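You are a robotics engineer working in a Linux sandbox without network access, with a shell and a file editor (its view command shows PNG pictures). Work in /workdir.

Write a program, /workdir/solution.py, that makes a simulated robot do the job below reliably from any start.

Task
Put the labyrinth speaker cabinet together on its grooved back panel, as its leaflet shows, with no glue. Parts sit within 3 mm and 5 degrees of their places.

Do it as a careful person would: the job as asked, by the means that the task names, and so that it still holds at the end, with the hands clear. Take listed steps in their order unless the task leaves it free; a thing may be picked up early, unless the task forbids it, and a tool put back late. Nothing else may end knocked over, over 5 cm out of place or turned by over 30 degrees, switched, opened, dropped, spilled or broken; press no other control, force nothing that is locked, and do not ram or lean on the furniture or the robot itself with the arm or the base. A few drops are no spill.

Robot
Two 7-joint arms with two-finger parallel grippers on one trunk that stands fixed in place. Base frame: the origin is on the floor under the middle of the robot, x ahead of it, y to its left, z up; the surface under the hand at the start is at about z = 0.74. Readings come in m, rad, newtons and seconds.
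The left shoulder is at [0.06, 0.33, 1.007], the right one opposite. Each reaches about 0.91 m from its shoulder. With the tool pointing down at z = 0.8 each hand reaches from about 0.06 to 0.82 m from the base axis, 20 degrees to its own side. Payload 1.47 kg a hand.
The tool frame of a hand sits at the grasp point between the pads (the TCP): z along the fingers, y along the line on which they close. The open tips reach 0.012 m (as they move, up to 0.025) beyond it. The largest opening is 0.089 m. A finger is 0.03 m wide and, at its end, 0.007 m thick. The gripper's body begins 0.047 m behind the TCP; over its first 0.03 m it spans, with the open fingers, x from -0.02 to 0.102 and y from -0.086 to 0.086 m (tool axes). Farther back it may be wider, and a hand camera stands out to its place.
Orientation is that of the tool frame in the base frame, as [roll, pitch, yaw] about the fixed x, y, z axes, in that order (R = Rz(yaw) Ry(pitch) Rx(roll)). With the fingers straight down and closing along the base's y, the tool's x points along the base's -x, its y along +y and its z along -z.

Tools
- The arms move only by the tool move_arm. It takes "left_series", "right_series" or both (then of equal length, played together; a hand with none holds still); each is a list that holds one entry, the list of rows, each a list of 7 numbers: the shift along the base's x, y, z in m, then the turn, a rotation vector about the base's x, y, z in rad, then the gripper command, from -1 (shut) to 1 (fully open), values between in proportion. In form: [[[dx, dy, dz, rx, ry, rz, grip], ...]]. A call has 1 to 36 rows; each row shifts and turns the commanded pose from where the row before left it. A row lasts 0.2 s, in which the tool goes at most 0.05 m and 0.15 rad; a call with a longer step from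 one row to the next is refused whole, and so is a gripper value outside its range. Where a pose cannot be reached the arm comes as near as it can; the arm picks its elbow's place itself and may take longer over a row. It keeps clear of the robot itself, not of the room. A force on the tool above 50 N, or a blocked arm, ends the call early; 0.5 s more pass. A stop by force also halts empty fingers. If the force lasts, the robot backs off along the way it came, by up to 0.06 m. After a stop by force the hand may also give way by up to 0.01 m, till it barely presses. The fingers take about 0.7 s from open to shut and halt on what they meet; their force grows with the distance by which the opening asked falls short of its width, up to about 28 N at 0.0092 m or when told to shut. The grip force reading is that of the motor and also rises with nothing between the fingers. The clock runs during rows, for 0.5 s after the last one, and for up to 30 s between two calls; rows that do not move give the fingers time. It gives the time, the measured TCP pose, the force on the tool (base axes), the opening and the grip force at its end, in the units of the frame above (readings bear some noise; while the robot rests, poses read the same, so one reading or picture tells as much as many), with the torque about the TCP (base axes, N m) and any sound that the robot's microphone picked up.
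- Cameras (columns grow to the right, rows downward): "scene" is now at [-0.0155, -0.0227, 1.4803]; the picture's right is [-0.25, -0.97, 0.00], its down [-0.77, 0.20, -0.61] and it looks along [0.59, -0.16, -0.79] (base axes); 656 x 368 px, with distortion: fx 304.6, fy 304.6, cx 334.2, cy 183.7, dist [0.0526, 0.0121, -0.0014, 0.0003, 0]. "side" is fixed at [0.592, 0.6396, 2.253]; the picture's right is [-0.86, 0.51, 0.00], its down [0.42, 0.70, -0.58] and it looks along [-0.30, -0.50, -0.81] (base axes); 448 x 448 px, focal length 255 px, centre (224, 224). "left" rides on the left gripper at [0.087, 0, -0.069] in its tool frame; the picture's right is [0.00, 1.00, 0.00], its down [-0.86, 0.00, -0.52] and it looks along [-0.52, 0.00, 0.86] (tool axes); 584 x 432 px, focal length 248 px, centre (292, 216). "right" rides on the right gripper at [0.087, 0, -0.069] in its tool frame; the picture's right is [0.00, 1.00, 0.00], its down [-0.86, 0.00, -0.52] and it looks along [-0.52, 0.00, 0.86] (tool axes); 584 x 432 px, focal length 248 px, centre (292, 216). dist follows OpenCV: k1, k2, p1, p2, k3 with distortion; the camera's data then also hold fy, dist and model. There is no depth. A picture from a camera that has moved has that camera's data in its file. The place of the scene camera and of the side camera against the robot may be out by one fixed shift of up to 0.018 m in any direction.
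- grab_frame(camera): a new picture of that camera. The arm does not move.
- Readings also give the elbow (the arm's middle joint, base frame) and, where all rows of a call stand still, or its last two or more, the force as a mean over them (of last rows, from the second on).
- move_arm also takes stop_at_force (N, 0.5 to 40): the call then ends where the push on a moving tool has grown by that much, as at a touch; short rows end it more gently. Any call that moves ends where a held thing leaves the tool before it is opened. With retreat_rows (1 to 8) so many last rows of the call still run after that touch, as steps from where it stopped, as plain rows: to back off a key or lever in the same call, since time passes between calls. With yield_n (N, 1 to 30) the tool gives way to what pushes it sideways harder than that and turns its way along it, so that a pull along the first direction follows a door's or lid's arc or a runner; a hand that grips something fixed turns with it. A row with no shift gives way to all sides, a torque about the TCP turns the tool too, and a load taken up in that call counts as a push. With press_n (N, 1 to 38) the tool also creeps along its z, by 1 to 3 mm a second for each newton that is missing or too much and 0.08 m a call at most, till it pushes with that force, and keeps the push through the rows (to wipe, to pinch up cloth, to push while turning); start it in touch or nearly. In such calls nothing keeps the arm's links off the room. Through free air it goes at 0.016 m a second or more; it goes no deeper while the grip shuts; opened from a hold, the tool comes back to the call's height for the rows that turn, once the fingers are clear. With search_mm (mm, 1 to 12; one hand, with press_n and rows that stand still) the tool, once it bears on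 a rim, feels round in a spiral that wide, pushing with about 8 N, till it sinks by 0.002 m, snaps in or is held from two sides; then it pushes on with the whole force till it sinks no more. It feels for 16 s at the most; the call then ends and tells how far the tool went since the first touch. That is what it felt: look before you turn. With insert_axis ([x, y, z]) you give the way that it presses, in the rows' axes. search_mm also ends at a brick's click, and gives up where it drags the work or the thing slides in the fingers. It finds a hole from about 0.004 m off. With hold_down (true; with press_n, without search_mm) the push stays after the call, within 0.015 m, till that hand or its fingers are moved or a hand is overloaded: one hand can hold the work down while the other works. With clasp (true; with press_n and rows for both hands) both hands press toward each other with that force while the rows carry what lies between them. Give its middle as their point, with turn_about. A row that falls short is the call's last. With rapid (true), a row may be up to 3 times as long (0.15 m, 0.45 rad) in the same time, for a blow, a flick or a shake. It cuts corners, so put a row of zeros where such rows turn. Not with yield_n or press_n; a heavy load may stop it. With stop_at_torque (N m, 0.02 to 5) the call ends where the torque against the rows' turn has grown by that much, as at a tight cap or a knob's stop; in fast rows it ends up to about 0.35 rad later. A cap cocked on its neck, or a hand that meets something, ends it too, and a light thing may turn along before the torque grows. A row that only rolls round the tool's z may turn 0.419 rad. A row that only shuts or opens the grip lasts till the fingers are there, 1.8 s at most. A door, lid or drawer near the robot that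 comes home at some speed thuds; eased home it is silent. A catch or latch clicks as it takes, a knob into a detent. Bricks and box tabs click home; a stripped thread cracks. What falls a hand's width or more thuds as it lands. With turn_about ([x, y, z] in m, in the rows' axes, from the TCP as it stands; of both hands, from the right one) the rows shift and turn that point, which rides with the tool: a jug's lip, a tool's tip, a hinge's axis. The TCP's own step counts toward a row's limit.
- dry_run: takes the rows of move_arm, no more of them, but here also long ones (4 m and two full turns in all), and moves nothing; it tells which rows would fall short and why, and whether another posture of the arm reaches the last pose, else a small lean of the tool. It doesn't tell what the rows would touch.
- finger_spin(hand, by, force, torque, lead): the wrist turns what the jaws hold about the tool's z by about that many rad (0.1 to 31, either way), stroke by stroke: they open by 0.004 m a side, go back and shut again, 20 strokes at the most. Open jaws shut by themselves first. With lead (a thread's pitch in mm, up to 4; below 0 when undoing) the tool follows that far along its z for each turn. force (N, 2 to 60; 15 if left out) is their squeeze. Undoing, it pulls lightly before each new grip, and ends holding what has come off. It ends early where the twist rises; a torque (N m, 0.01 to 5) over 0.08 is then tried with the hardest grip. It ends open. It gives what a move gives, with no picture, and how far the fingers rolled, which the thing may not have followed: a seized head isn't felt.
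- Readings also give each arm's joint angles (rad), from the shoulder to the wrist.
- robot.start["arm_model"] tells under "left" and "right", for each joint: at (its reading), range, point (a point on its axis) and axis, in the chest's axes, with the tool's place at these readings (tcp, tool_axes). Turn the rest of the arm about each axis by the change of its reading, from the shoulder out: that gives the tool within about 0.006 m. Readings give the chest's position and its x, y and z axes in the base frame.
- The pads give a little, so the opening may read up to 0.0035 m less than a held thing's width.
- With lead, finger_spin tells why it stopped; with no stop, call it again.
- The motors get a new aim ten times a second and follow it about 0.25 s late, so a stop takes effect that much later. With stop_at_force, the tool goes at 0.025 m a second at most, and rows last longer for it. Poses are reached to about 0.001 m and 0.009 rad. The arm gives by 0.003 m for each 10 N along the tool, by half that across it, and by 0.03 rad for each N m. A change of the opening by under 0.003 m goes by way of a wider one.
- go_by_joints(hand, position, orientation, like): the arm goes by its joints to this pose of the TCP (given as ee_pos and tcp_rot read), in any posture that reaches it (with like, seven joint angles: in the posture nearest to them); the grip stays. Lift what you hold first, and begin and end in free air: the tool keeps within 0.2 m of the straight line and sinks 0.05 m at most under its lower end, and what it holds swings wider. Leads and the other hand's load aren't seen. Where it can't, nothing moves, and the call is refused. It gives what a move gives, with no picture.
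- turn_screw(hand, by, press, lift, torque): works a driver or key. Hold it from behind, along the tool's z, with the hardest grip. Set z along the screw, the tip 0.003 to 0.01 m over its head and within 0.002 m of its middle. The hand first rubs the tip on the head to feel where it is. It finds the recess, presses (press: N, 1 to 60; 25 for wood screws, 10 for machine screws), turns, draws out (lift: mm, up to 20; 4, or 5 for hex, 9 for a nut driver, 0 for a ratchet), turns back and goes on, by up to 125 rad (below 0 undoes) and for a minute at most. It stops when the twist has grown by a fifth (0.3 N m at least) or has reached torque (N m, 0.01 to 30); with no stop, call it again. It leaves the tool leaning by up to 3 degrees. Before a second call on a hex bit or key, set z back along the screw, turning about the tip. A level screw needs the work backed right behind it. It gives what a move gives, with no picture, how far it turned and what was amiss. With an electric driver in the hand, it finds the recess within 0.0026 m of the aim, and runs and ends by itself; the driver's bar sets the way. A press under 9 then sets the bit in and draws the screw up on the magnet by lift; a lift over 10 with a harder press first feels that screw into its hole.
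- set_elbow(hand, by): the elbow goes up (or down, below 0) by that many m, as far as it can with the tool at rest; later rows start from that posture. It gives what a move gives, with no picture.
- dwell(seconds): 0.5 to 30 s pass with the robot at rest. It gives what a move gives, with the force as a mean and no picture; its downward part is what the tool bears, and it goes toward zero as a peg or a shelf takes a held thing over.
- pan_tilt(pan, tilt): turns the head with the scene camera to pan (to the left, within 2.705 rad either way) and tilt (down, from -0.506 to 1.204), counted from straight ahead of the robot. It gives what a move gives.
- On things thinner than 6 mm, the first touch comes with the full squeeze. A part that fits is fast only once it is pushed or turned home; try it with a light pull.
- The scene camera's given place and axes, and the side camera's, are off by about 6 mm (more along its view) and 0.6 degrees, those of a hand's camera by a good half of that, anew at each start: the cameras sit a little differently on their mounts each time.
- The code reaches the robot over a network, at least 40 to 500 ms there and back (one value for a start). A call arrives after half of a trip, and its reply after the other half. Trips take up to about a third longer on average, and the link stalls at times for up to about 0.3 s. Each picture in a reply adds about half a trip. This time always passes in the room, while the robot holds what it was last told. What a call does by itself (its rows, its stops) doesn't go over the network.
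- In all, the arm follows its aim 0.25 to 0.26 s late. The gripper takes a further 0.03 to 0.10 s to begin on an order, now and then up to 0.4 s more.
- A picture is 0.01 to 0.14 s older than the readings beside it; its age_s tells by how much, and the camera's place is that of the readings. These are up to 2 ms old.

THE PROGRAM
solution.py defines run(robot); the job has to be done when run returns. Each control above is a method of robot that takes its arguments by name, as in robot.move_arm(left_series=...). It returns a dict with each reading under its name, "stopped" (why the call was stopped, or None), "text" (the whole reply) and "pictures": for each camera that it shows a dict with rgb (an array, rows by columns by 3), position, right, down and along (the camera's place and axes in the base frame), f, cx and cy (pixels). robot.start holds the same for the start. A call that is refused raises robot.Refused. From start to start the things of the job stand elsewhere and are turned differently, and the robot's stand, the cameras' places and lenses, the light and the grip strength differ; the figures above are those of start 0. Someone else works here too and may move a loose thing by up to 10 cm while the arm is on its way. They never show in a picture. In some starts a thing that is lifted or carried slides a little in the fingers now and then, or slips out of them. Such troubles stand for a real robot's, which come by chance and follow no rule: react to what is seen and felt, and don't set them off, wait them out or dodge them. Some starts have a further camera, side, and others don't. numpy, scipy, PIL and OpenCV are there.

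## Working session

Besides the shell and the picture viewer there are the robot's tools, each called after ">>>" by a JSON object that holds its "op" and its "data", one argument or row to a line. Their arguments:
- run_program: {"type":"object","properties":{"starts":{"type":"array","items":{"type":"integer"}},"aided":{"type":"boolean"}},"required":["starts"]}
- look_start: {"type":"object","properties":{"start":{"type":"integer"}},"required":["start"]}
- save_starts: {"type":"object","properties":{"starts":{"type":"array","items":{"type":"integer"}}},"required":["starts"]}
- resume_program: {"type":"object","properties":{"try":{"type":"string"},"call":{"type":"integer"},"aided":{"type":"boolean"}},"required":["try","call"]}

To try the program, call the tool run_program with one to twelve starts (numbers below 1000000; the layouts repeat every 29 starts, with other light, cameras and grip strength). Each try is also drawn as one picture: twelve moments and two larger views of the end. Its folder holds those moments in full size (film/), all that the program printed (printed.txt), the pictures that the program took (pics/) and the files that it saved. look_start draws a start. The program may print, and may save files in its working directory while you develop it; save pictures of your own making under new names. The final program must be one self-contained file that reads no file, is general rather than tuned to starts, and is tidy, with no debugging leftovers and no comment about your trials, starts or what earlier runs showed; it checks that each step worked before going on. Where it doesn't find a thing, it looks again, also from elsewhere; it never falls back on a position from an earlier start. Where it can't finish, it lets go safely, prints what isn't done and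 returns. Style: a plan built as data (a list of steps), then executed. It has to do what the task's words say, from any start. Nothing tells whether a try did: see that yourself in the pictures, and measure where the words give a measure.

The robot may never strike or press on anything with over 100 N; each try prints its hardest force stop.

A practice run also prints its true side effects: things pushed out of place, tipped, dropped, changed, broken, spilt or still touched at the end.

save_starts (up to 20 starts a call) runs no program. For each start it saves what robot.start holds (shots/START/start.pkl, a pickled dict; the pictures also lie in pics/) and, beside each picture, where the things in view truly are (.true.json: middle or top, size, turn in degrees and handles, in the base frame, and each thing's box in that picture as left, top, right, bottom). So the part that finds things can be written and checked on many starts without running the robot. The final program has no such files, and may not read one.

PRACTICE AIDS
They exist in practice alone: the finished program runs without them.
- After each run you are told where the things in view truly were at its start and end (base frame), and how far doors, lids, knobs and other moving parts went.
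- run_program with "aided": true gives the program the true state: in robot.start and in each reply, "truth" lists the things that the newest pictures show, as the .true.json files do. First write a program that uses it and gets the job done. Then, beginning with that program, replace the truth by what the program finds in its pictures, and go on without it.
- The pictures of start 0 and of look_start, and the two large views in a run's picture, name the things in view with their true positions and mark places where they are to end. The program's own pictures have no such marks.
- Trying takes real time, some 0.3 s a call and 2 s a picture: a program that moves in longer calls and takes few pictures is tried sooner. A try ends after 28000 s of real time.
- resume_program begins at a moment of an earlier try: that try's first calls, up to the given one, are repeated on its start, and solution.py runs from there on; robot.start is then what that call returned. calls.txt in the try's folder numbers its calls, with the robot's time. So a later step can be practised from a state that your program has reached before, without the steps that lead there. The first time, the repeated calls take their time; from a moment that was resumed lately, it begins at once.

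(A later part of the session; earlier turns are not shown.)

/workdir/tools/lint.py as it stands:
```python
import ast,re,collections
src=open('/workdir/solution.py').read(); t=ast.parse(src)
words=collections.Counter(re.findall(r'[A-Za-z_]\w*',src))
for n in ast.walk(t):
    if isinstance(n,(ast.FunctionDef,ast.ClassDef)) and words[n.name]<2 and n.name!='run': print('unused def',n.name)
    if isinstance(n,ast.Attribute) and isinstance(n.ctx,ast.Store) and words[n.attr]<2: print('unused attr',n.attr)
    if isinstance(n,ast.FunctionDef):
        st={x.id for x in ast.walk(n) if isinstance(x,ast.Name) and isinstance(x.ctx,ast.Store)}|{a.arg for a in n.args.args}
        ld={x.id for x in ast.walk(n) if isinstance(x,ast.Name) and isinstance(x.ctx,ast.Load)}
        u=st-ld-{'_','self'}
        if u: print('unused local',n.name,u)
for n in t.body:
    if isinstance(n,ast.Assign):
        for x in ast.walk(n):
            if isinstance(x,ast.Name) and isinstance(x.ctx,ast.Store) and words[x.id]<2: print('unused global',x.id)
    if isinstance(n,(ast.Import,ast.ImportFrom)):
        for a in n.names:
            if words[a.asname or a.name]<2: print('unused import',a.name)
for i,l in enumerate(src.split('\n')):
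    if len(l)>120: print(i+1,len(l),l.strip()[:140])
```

>>> {"op": "run_program", "data": {
  "starts": [350,351,352,353,354,355]
}}

```text
start 350: the program ran to its end; ended at 1062 s after 545 calls; force stops 0; side effects: none; picture: runs/056_start350/film.png
truly, at the start (base frame, m): grooved back panel middle [0.586, -0.079, 0.747], turned -89.0 degrees; long wall middle [0.68, 0.2, 0.778], turned -69.0 degrees; long wall middle [0.643, 0.186, 0.778], turned -69.0 degrees; short wall middle [0.606, 0.172, 0.778], turned -69.0 degrees; short wall middle [0.568, 0.157, 0.778], turned -69.0 degrees; walnut divider middle [0.531, 0.143, 0.778], turned -69.0 degrees; walnut divider middle [0.494, 0.129, 0.778], turned -69.0 degrees; walnut divider middle [0.456, 0.114, 0.778], turned -69.0 degrees; foam damper middle [0.452, -0.058, 0.763], turned 62.0 degrees; foam damper middle [0.751, -0.064, 0.763], turned -151.0 degrees; short dowel middle [0.758, -0.211, 0.764], turned -105.0 degrees; short dowel middle [0.748, -0.245, 0.764], turned -105.0 degrees; short dowel middle [0.739, -0.28, 0.764], turned -105.0 degrees; short dowel middle [0.73, -0.315, 0.764], turned -105.0 degrees; bamboo baffle middle [0.532, -0.382, 0.774], turned -62.0 degrees; panel rack middle [0.568, 0.157, 0.75], turned -69.0 degrees
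truly, at the end (base frame, m): grooved back panel middle [0.587, -0.077, 0.747], turned -89.0 degrees; long wall middle [0.656, -0.076, 0.779], turned -89.0 degrees; long wall middle [0.518, -0.078, 0.779], turned -89.0 degrees; short wall middle [0.588, -0.186, 0.779], turned 1.0 degrees; short wall middle [0.585, 0.032, 0.779], turned 1.0 degrees; walnut divider middle [0.569, -0.139, 0.779], turned -179.0 degrees; walnut divider middle [0.605, -0.089, 0.779], turned -179.0 degrees; walnut divider middle [0.568, -0.039, 0.779], turned 1.0 degrees; foam damper middle [0.586, -0.064, 0.778], turned -89.0 degrees; foam damper middle [0.588, -0.113, 0.778], turned -89.0 degrees; short dowel middle [0.655, 0.01, 0.808], turned -74.0 degrees; bamboo baffle middle [0.587, -0.076, 0.815], turned -89.0 degrees; black banana plug middle [0.53, 0.605, 0.746], turned -90.0 degrees; blue banana plug middle [0.53, 0.565, 0.746], turned -90.0 degrees; black banana plug middle [0.53, 0.645, 0.746], turned -90.0 degrees; blue banana plug middle [0.53, 0.525, 0.746], turned -90.0 degrees
The cabinet is assembled.

start 351: the program ran to its end; ended at 926 s after 541 calls; force stops 0; side effects: none; picture: runs/056_start351/film.png
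truly, at the start (base frame, m): grooved back panel middle [0.4, -0.181, 0.747], turned 108.0 degrees; long wall middle [0.746, 0.135, 0.778], turned -84.0 degrees; long wall middle [0.707, 0.131, 0.778], turned -84.0 degrees; short wall middle [0.667, 0.128, 0.778], turned -84.0 degrees; short wall middle [0.627, 0.124, 0.778], turned -84.0 degrees; walnut divider middle [0.587, 0.12, 0.778], turned -84.0 degrees; walnut divider middle [0.547, 0.116, 0.778], turned -84.0 degrees; walnut divider middle [0.508, 0.112, 0.778], turned -84.0 degrees; foam damper middle [0.628, -0.032, 0.763], turned -28.0 degrees; foam damper middle [0.737, -0.17, 0.763], turned 101.0 degrees; short dowel middle [0.59, -0.162, 0.764], turned -65.0 degrees; short dowel middle [0.605, -0.195, 0.764], turned -65.0 degrees; short dowel middle [0.62, -0.227, 0.764], turned -65.0 degrees; short dowel middle [0.636, -0.26, 0.764], turned -65.0 degrees; bamboo baffle middle [0.508, -0.461, 0.774], turned -114.0 degrees; panel rack middle [0.627, 0.124, 0.75], turned -84.0 degrees
truly, at the end (base frame, m): grooved back panel middle [0.401, -0.188, 0.747], turned 108.0 degrees; long wall middle [0.335, -0.209, 0.779], turned 108.0 degrees; long wall middle [0.467, -0.167, 0.779], turned -72.0 degrees; short wall middle [0.368, -0.084, 0.779], turned -162.0 degrees; short wall middle [0.434, -0.291, 0.779], turned -162.0 degrees; walnut divider middle [0.399, -0.123, 0.779], turned -162.0 degrees; walnut divider middle [0.38, -0.182, 0.779], turned -162.0 degrees; walnut divider middle [0.43, -0.218, 0.779], turned -163.0 degrees; foam damper middle [0.405, -0.201, 0.778], turned -72.0 degrees; foam damper middle [0.39, -0.154, 0.778], turned -72.0 degrees; bamboo baffle middle [0.401, -0.188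, 0.815], turned 108.0 degrees; black banana plug middle [0.53, 0.545, 0.746], turned -90.0 degrees; black banana plug middle [0.53, 0.505, 0.746], turned -90.0 degrees; panel rest middle [0.51, -0.456, 0.754], turned -114.0 degrees; blue banana plug middle [0.53, 0.465, 0.746], turned -90.0 degrees; black lead middle [0.654, 0.525, 0.742]
The cabinet is assembled.

start 352: the program ran to its end; ended at 1010 s after 517 calls; force stops 0; side effects: none; picture: runs/056_start352/film.png
truly, at the start (base frame, m): grooved back panel middle [0.443, -0.161, 0.747], turned 111.0 degrees; long wall middle [0.64, 0.205, 0.778], turned -86.0 degrees; long wall middle [0.6, 0.203, 0.778], turned -86.0 degrees; short wall middle [0.56, 0.2, 0.778], turned -86.0 degrees; short wall middle [0.52, 0.198, 0.778], turned -86.0 degrees; walnut divider middle [0.48, 0.195, 0.778], turned -86.0 degrees; walnut divider middle [0.44, 0.193, 0.778], turned -86.0 degrees; walnut divider middle [0.4, 0.19, 0.778], turned -86.0 degrees; foam damper middle [0.47, 0.053, 0.763], turned 18.0 degrees; foam damper middle [0.712, -0.162, 0.763], turned 8.0 degrees; short dowel middle [0.718, -0.299, 0.764], turned -83.0 degrees; short dowel middle [0.722, -0.335, 0.764], turned -83.0 degrees; short dowel middle [0.726, -0.371, 0.764], turned -83.0 degrees; short dowel middle [0.73, -0.406, 0.764], turned -83.0 degrees; bamboo baffle middle [0.53, -0.427, 0.774], turned -66.0 degrees; panel rack middle [0.52, 0.198, 0.75], turned -86.0 degrees
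truly, at the end (base frame, m): grooved back panel middle [0.446, -0.168, 0.747], turned 111.0 degrees; long wall middle [0.382, -0.192, 0.779], turned -69.0 degrees; long wall middle [0.511, -0.144, 0.779], turned 111.0 degrees; short wall middle [0.409, -0.066, 0.779], turned -159.0 degrees; short wall middle [0.485, -0.27, 0.779], turned -159.0 degrees; walnut divider middle [0.442, -0.104, 0.779], turned 21.0 degrees; walnut divider middle [0.425, -0.163, 0.779], turned -159.0 degrees; walnut divider middle [0.477, -0.197, 0.779], turned -159.0 degrees; foam damper middle [0.451, -0.181, 0.778], turned -69.0 degrees; foam damper middle [0.433, -0.134, 0.778], turned 111.0 degrees; bamboo baffle middle [0.447, -0.169, 0.815], turned 111.0 degrees; black banana plug middle [0.53, 0.595, 0.746], turned -90.0 degrees; black banana plug middle [0.53, 0.555, 0.746], turned -90.0 degrees; blue banana plug middle [0.53, 0.515, 0.746], turned -90.0 degrees; blue banana plug middle [0.53, 0.475, 0.746], turned -90.0 degrees; blue terminal pack middle [0.48, -0.755, 0.75], turned -3.0 degrees
The cabinet is assembled.

start 353: the program ran to its end; ended at 1219 s after 660 calls; force stops 0; side effects: none; picture: runs/056_start353/film.png
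truly, at the start (base frame, m): grooved back panel middle [0.533, 0.024, 0.747], turned 66.0 degrees; long wall middle [0.755, 0.271, 0.778], turned -89.0 degrees; long wall middle [0.715, 0.271, 0.778], turned -89.0 degrees; short wall middle [0.675, 0.27, 0.778], turned -89.0 degrees; short wall middle [0.635, 0.269, 0.778], turned -89.0 degrees; walnut divider middle [0.595, 0.268, 0.778], turned -89.0 degrees; walnut divider middle [0.555, 0.267, 0.778], turned -89.0 degrees; walnut divider middle [0.515, 0.266, 0.778], turned -89.0 degrees; foam damper middle [0.789, 0.02, 0.763], turned -57.0 degrees; foam damper middle [0.705, -0.095, 0.763], turned -37.0 degrees; short dowel middle [0.714, -0.22, 0.764], turned -100.0 degrees; short dowel middle [0.708, -0.256, 0.764], turned -100.0 degrees; short dowel middle [0.702, -0.291, 0.764], turned -100.0 degrees; short dowel middle [0.696, -0.326, 0.764], turned -100.0 degrees; bamboo baffle middle [0.541, -0.27, 0.774], turned -93.0 degrees; panel rack middle [0.635, 0.269, 0.75], turned -89.0 degrees
truly, at the end (base frame, m): grooved back panel middle [0.534, 0.026, 0.747], turned 65.0 degrees; long wall middle [0.472, 0.055, 0.779], turned 65.0 degrees; long wall middle [0.597, -0.003, 0.779], turned 65.0 degrees; short wall middle [0.58, 0.125, 0.779], turned 155.0 degrees; short wall middle [0.489, -0.073, 0.779], turned 155.0 degrees; walnut divider middle [0.577, 0.075, 0.779], turned 155.0 degrees; walnut divider middle [0.523, 0.045, 0.779], turned 155.0 degrees; walnut divider middle [0.535, -0.016, 0.779], turned 155.0 degrees; foam damper middle [0.55, 0.06, 0.778], turned -115.0 degrees; foam damper middle [0.529, 0.015, 0.778], turned -115.0 degrees; short dowel middle [0.508, 0.132, 0.808],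 turned 71.0 degrees; short dowel middle [0.633, 0.075, 0.808], turned 50.0 degrees; bamboo baffle middle [0.535, 0.026, 0.815], turned 65.0 degrees; blue terminal pack middle [0.53, -0.655, 0.75], turned -3.0 degrees; blue banana plug middle [0.58, 0.615, 0.746], turned -90.0 degrees; blue banana plug middle [0.58, 0.575, 0.746], turned -90.0 degrees
truly, parts that move: kit box inner wall turns from 90 (shut) to 0 (open) degrees: 0 at the start, 0 to 0 on the way, 0 at the end
first damper: the damper has left the fingers
second damper: the damper is not where it was
second long wall: the long wall has left the fingers
The cabinet is assembled.

start 354: the program ran to its end; ended at 852 s after 512 calls; force stops 0; side effects: none; picture: runs/056_start354/film.png
truly, at the start (base frame, m): grooved back panel middle [0.465, -0.001, 0.747], turned 1.0 degrees; long wall middle [0.739, 0.19, 0.778], turned -103.0 degrees; long wall middle [0.7, 0.199, 0.778], turned -103.0 degrees; short wall middle [0.661, 0.208, 0.778], turned -103.0 degrees; short wall middle [0.622, 0.218, 0.778], turned -103.0 degrees; walnut divider middle [0.583, 0.227, 0.778], turned -103.0 degrees; walnut divider middle [0.545, 0.236, 0.778], turned -103.0 degrees; walnut divider middle [0.506, 0.246, 0.778], turned -103.0 degrees; foam damper middle [0.673, -0.088, 0.763], turned -125.0 degrees; foam damper middle [0.721, -0.18, 0.763], turned 10.0 degrees; bamboo baffle middle [0.517, -0.286, 0.774], turned -126.0 degrees; black banana plug middle [0.58, 0.645, 0.746], turned -90.0 degrees; black banana plug middle [0.58, 0.605, 0.746], turned -90.0 degrees; blue banana plug middle [0.58, 0.565, 0.746], turned -90.0 degrees; yellow capacitor middle [0.41, -0.705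, 0.75], turned -6.0 degrees; blue banana plug middle [0.58, 0.525, 0.746], turned -90.0 degrees
truly, at the end (base frame, m): grooved back panel middle [0.465, -0.002, 0.747], turned 1.0 degrees; long wall middle [0.464, 0.068, 0.779], turned -179.0 degrees; long wall middle [0.466, -0.071, 0.779], turned -179.0 degrees; short wall middle [0.574, -0.001, 0.779], turned 91.0 degrees; short wall middle [0.356, -0.003, 0.779], turned 91.0 degrees; walnut divider middle [0.527, -0.019, 0.779], turned 91.0 degrees; walnut divider middle [0.477, 0.017, 0.779], turned 91.0 degrees; walnut divider middle [0.427, -0.02, 0.779], turned 91.0 degrees; foam damper middle [0.452, 0.0, 0.778], turned -180.0 degrees; foam damper middle [0.502, 0.0, 0.778], turned 1.0 degrees; bamboo baffle middle [0.465, -0.001, 0.815], turned 1.0 degrees; black banana plug middle [0.58, 0.605, 0.746], turned -90.0 degrees; blue banana plug middle [0.58, 0.565, 0.746], turned -90.0 degrees; black banana plug middle [0.58, 0.645, 0.746], turned -90.0 degrees; blue terminal pack middle [0.53, -0.705, 0.75], turned -3.0 degrees; blue banana plug middle [0.58, 0.525, 0.746], turned -90.0 degrees
The cabinet is assembled.

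start 355: the program ran to its end; ended at 883 s after 584 calls; force stops 0; side effects: none; picture: runs/056_start355/film.png
truly, at the start (base frame, m): grooved back panel middle [0.562, -0.012, 0.747], turned -92.0 degrees; long wall middle [0.655, 0.273, 0.778], turned -69.0 degrees; long wall middle [0.618, 0.259, 0.778], turned -69.0 degrees; short wall middle [0.58, 0.245, 0.778], turned -69.0 degrees; short wall middle [0.543, 0.231, 0.778], turned -69.0 degrees; walnut divider middle [0.505, 0.217, 0.778], turned -69.0 degrees; walnut divider middle [0.468, 0.202, 0.778], turned -69.0 degrees; walnut divider middle [0.431, 0.188, 0.778], turned -69.0 degrees; foam damper middle [0.395, 0.003, 0.763], turned 50.0 degrees; foam damper middle [0.704, -0.086, 0.763], turned -97.0 degrees; short dowel middle [0.72, -0.177, 0.764], turned -83.0 degrees; short dowel middle [0.724, -0.212, 0.764], turned -83.0 degrees; short dowel middle [0.729, -0.248, 0.764], turned -83.0 degrees; short dowel middle [0.733, -0.284, 0.764], turned -83.0 degrees; bamboo baffle middle [0.549, -0.374, 0.774], turned -65.0 degrees; panel rack middle [0.543, 0.231, 0.75], turned -69.0 degrees
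truly, at the end (base frame, m): grooved back panel middle [0.562, -0.01, 0.747], turned -92.0 degrees; long wall middle [0.631, -0.012, 0.779], turned -92.0 degrees; long wall middle [0.493, -0.007, 0.779], turned -92.0 degrees; short wall middle [0.558, -0.119, 0.779], turned -2.0 degrees; short wall middle [0.566, 0.099, 0.779], turned -2.0 degrees; walnut divider middle [0.541, -0.071, 0.779], turned -2.0 degrees; walnut divider middle [0.58, -0.023, 0.779], turned -2.0 degrees; walnut divider middle [0.545, 0.029, 0.779], turned -2.0 degrees; foam damper middle [0.563, 0.003, 0.778], turned 88.0 degrees; foam damper middle [0.56, -0.046, 0.778], turned -92.0 degrees; short dowel middle [0.496, 0.078, 0.808], turned -61.0 degrees; short dowel middle [0.489, -0.092, 0.808], turned -167.0 degrees; bamboo baffle middle [0.561, -0.01, 0.815], turned -92.0 degrees; black banana plug middle [0.53, 0.605, 0.746], turned -90.0 degrees; blue banana plug middle [0.53, 0.565, 0.746], turned -90.0 degrees; black banana plug middle [0.53, 0.645, 0.746], turned -90.0 degrees
second dowel: the dowel has left the fingers
The cabinet is assembled.
```

```bash
cd /workdir && cat tools/fin.py && python tools/fin.py 056 && ls -la view/m0.png
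```

```text
"""fin.py prefix: for each run, the cabinet before the baffle and at the end"""
import sys, glob, json, cv2, numpy as np
tiles=[]
for run in sorted(sum([glob.glob(f'/workdir/runs/{p}*') for p in sys.argv[1:]],[])):
    fs=sorted(glob.glob(f'{run}/pics/*.png'),key=lambda f:int(f.split('/')[-1].split('_')[0]))
    blue=[]
    for f in fs[-22:]:
        im=cv2.imread(f).astype(int); z=json.load(open(f[:-3]+'json'))['position'][2]
        m=(im[...,0]>im[...,2]*1.6+10)[100:330,170:420]
        blue.append((m.sum()*(z>1.0),f))
    pre=[f for n,f in blue[:-3] if n>700]
    for f in (pre[-2] if len(pre)>1 else fs[-8], fs[-2]):
        im=cv2.resize(cv2.imread(f)[40:330,147:437],(400,400),interpolation=cv2.INTER_CUBIC)
        cv2.putText(im,f'{run[-3:]} {fs.index(f)-len(fs)}',(3,18),0,.6,(0,255,255),2); tiles.append(im)
while len(tiles)%4: tiles.append(tiles[0]*0)
cv2.imwrite('/workdir/view/m0.png',np.vstack([np.hstack(tiles[i:i+4]) for i in range(0,len(tiles),4)]))
-rw-r--r-- 1 agent agent 2669594 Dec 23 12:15 view/m0.png
```

View /workdir/view/m0.png

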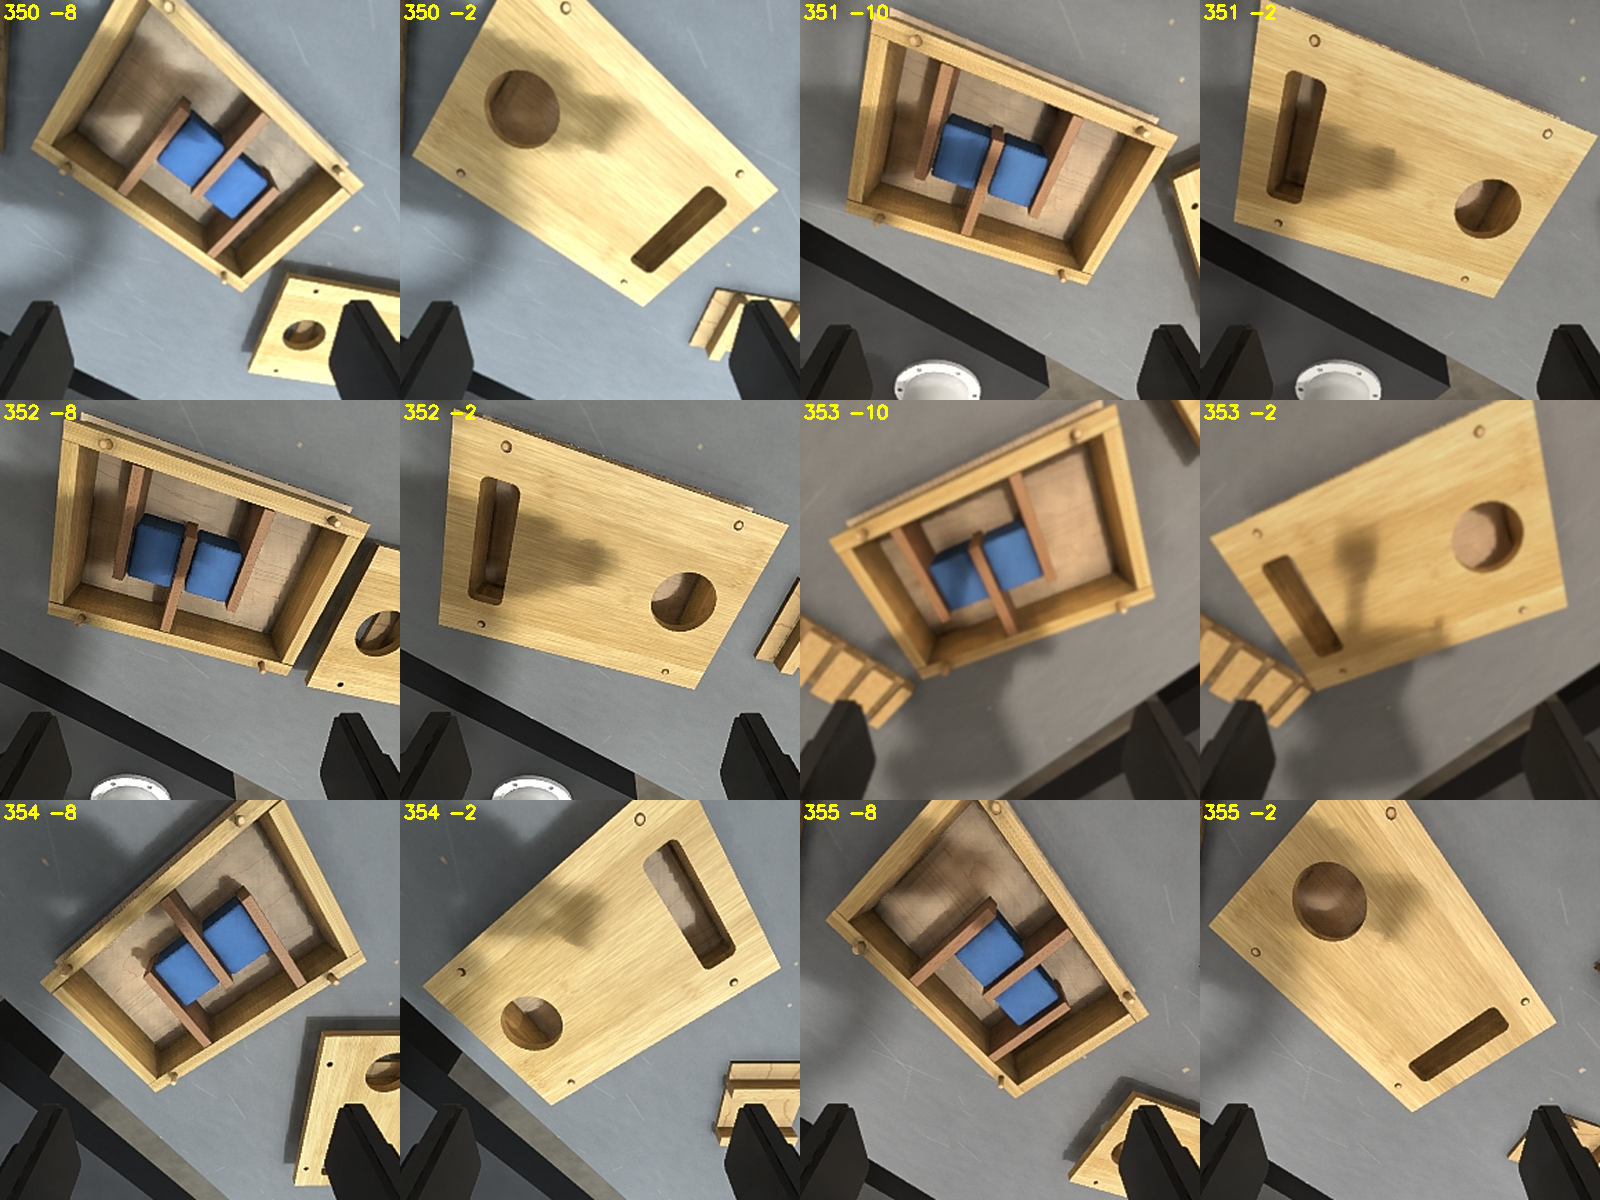

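```bash
cd /workdir && ls runs/056_start350 && cat > /tmp/meas.py <<'EOF'
import numpy as np
ends = {
350: dict(p=(0.587,-0.077,-89), L=[(0.656,-0.076,.779,-89),(0.518,-0.078,.779,-89)], S=[(0.588,-0.186,.779,1),(0.585,0.032,.779,1)], D=[(0.569,-0.139,.779,-179),(0.605,-0.089,.779,-179),(0.568,-0.039,.779,1)], F=[(0.586,-0.064,.778,-89),(0.588,-0.113,.778,-89)], W=[(0.655,0.01,.808,None)], B=[(0.587,-0.076,.815,-89)]),
351: dict(p=(0.401,-0.188,108), L=[(0.335,-0.209,.779,108),(0.467,-0.167,.779,-72)], S=[(0.368,-0.084,.779,-162),(0.434,-0.291,.779,-162)], D=[(0.399,-0.123,.779,-162),(0.38,-0.182,.779,-162),(0.43,-0.218,.779,-163)], F=[(0.405,-0.201,.778,-72),(0.39,-0.154,.778,-72)], W=[], B=[(0.401,-0.188,.815,108)]),
352: dict(p=(0.446,-0.168,111), L=[(0.382,-0.192,.779,-69),(0.511,-0.144,.779,111)], S=[(0.409,-0.066,.779,-159),(0.485,-0.27,.779,-159)], D=[(0.442,-0.104,.779,21),(0.425,-0.163,.779,-159),(0.477,-0.197,.779,-159)], F=[(0.451,-0.181,.778,-69),(0.433,-0.134,.778,111)], W=[], B=[(0.447,-0.169,.815,111)]),
353: dict(p=(0.534,0.026,65), L=[(0.472,0.055,.779,65),(0.597,-0.003,.779,65)], S=[(0.58,0.125,.779,155),(0.489,-0.073,.779,155)], D=[(0.577,0.075,.779,155),(0.523,0.045,.779,155),(0.535,-0.016,.779,155)], F=[(0.55,0.06,.778,-115),(0.529,0.015,.778,-115)], W=[(0.508,0.132,.808,None),(0.633,0.075,.808,None)], B=[(0.535,0.026,.815,65)]),
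354: dict(p=(0.465,-0.002,1), L=[(0.464,0.068,.779,-179),(0.466,-0.071,.779,-179)], S=[(0.574,-0.001,.779,91),(0.356,-0.003,.779,91)], D=[(0.527,-0.019,.779,91),(0.477,0.017,.779,91),(0.427,-0.02,.779,91)], F=[(0.452,0.0,.778,-180),(0.502,0.0,.778,1)], W=[], B=[(0.465,-0.001,.815,1)]),
355: dict(p=(0.562,-0.01,-92), L=[(0.631,-0.012,.779,-92),(0.493,-0.007,.779,-92)], S=[(0.558,-0.119,.779,-2),(0.566,0.099,.779,-2)], D=[(0.541,-0.071,.779,-2),(0.58,-0.023,.779,-2),(0.545,0.029,.779,-2)], F=[(0.563,0.003,.778,88),(0.56,-0.046,.778,-92)], W=[(0.496,0.078,.808,None),(0.489,-0.092,.808,None)], B=[(0.561,-0.01,.815,-92)]),
}
seats = dict(L=([(0,69),(0,-69)],0), S=([(109,0),(-109,0)],90), D=([(-38,-18.8),(12,18.8),(62,-18.8)],90), F=([(-13,0),(37,0)],0), W=([(a*85,b*69) for a in(1,-1) for b in (1,-1)],0), B=([(0,0)],0))
for s,e in ends.items():
    x,y,a=e['p']; c,sn=np.cos(np.radians(a)),np.sin(np.radians(a)); out=[]
    for k,(ps,ang) in seats.items():
        d=[];t=[]
        for q in e[k]:
            v=np.array([c*(q[0]-x)+sn*(q[1]-y),-sn*(q[0]-x)+c*(q[1]-y)])*1e3
            d.append(min(np.hypot(*(v-p)) for p in np.array(ps)))
            if q[3] is not None: t.append(abs((q[3]-a-ang+90)%180-90))
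        if d: out.append(f"{k} {max(d):.1f}mm/{max(t or [0]):.0f}deg")
    print(s,'; '.join(out))
EOF
python /tmp/meas.py; python tools/lint.py 2>&1 | tail -5; md5sum solution.py
```

```text
calls.txt
film
film.png
pics
printed.txt
solution.py
350 L 0.2mm/0deg; S 0.9mm/0deg; D 1.1mm/0deg; F 1.1mm/0deg; W 0.9mm/0deg; B 1.0mm/0deg
351 L 0.5mm/0deg; S 1.0mm/0deg; D 0.8mm/1deg; F 1.3mm/0deg; B 0.0mm/0deg
352 L 0.9mm/0deg; S 2.1mm/0deg; D 1.0mm/0deg; F 0.9mm/0deg; B 1.4mm/0deg
353 L 0.6mm/0deg; S 1.1mm/0deg; D 1.0mm/0deg; F 0.9mm/0deg; W 1.2mm/0deg; B 1.0mm/0deg
354 L 1.0mm/0deg; S 0.9mm/0deg; D 1.5mm/0deg; F 2.2mm/1deg; B 1.0mm/0deg
355 L 0.6mm/0deg; S 0.2mm/0deg; D 0.6mm/0deg; F 1.2mm/0deg; W 1.2mm/0deg; B 1.0mm/0deg
unused local edges {'eye'}
unused local put {'entry'}
unused local put {'entry'}
unused local tilted {'side'}
57d23c5390e023fb09a371b16f9f6f1e  solution.py
```

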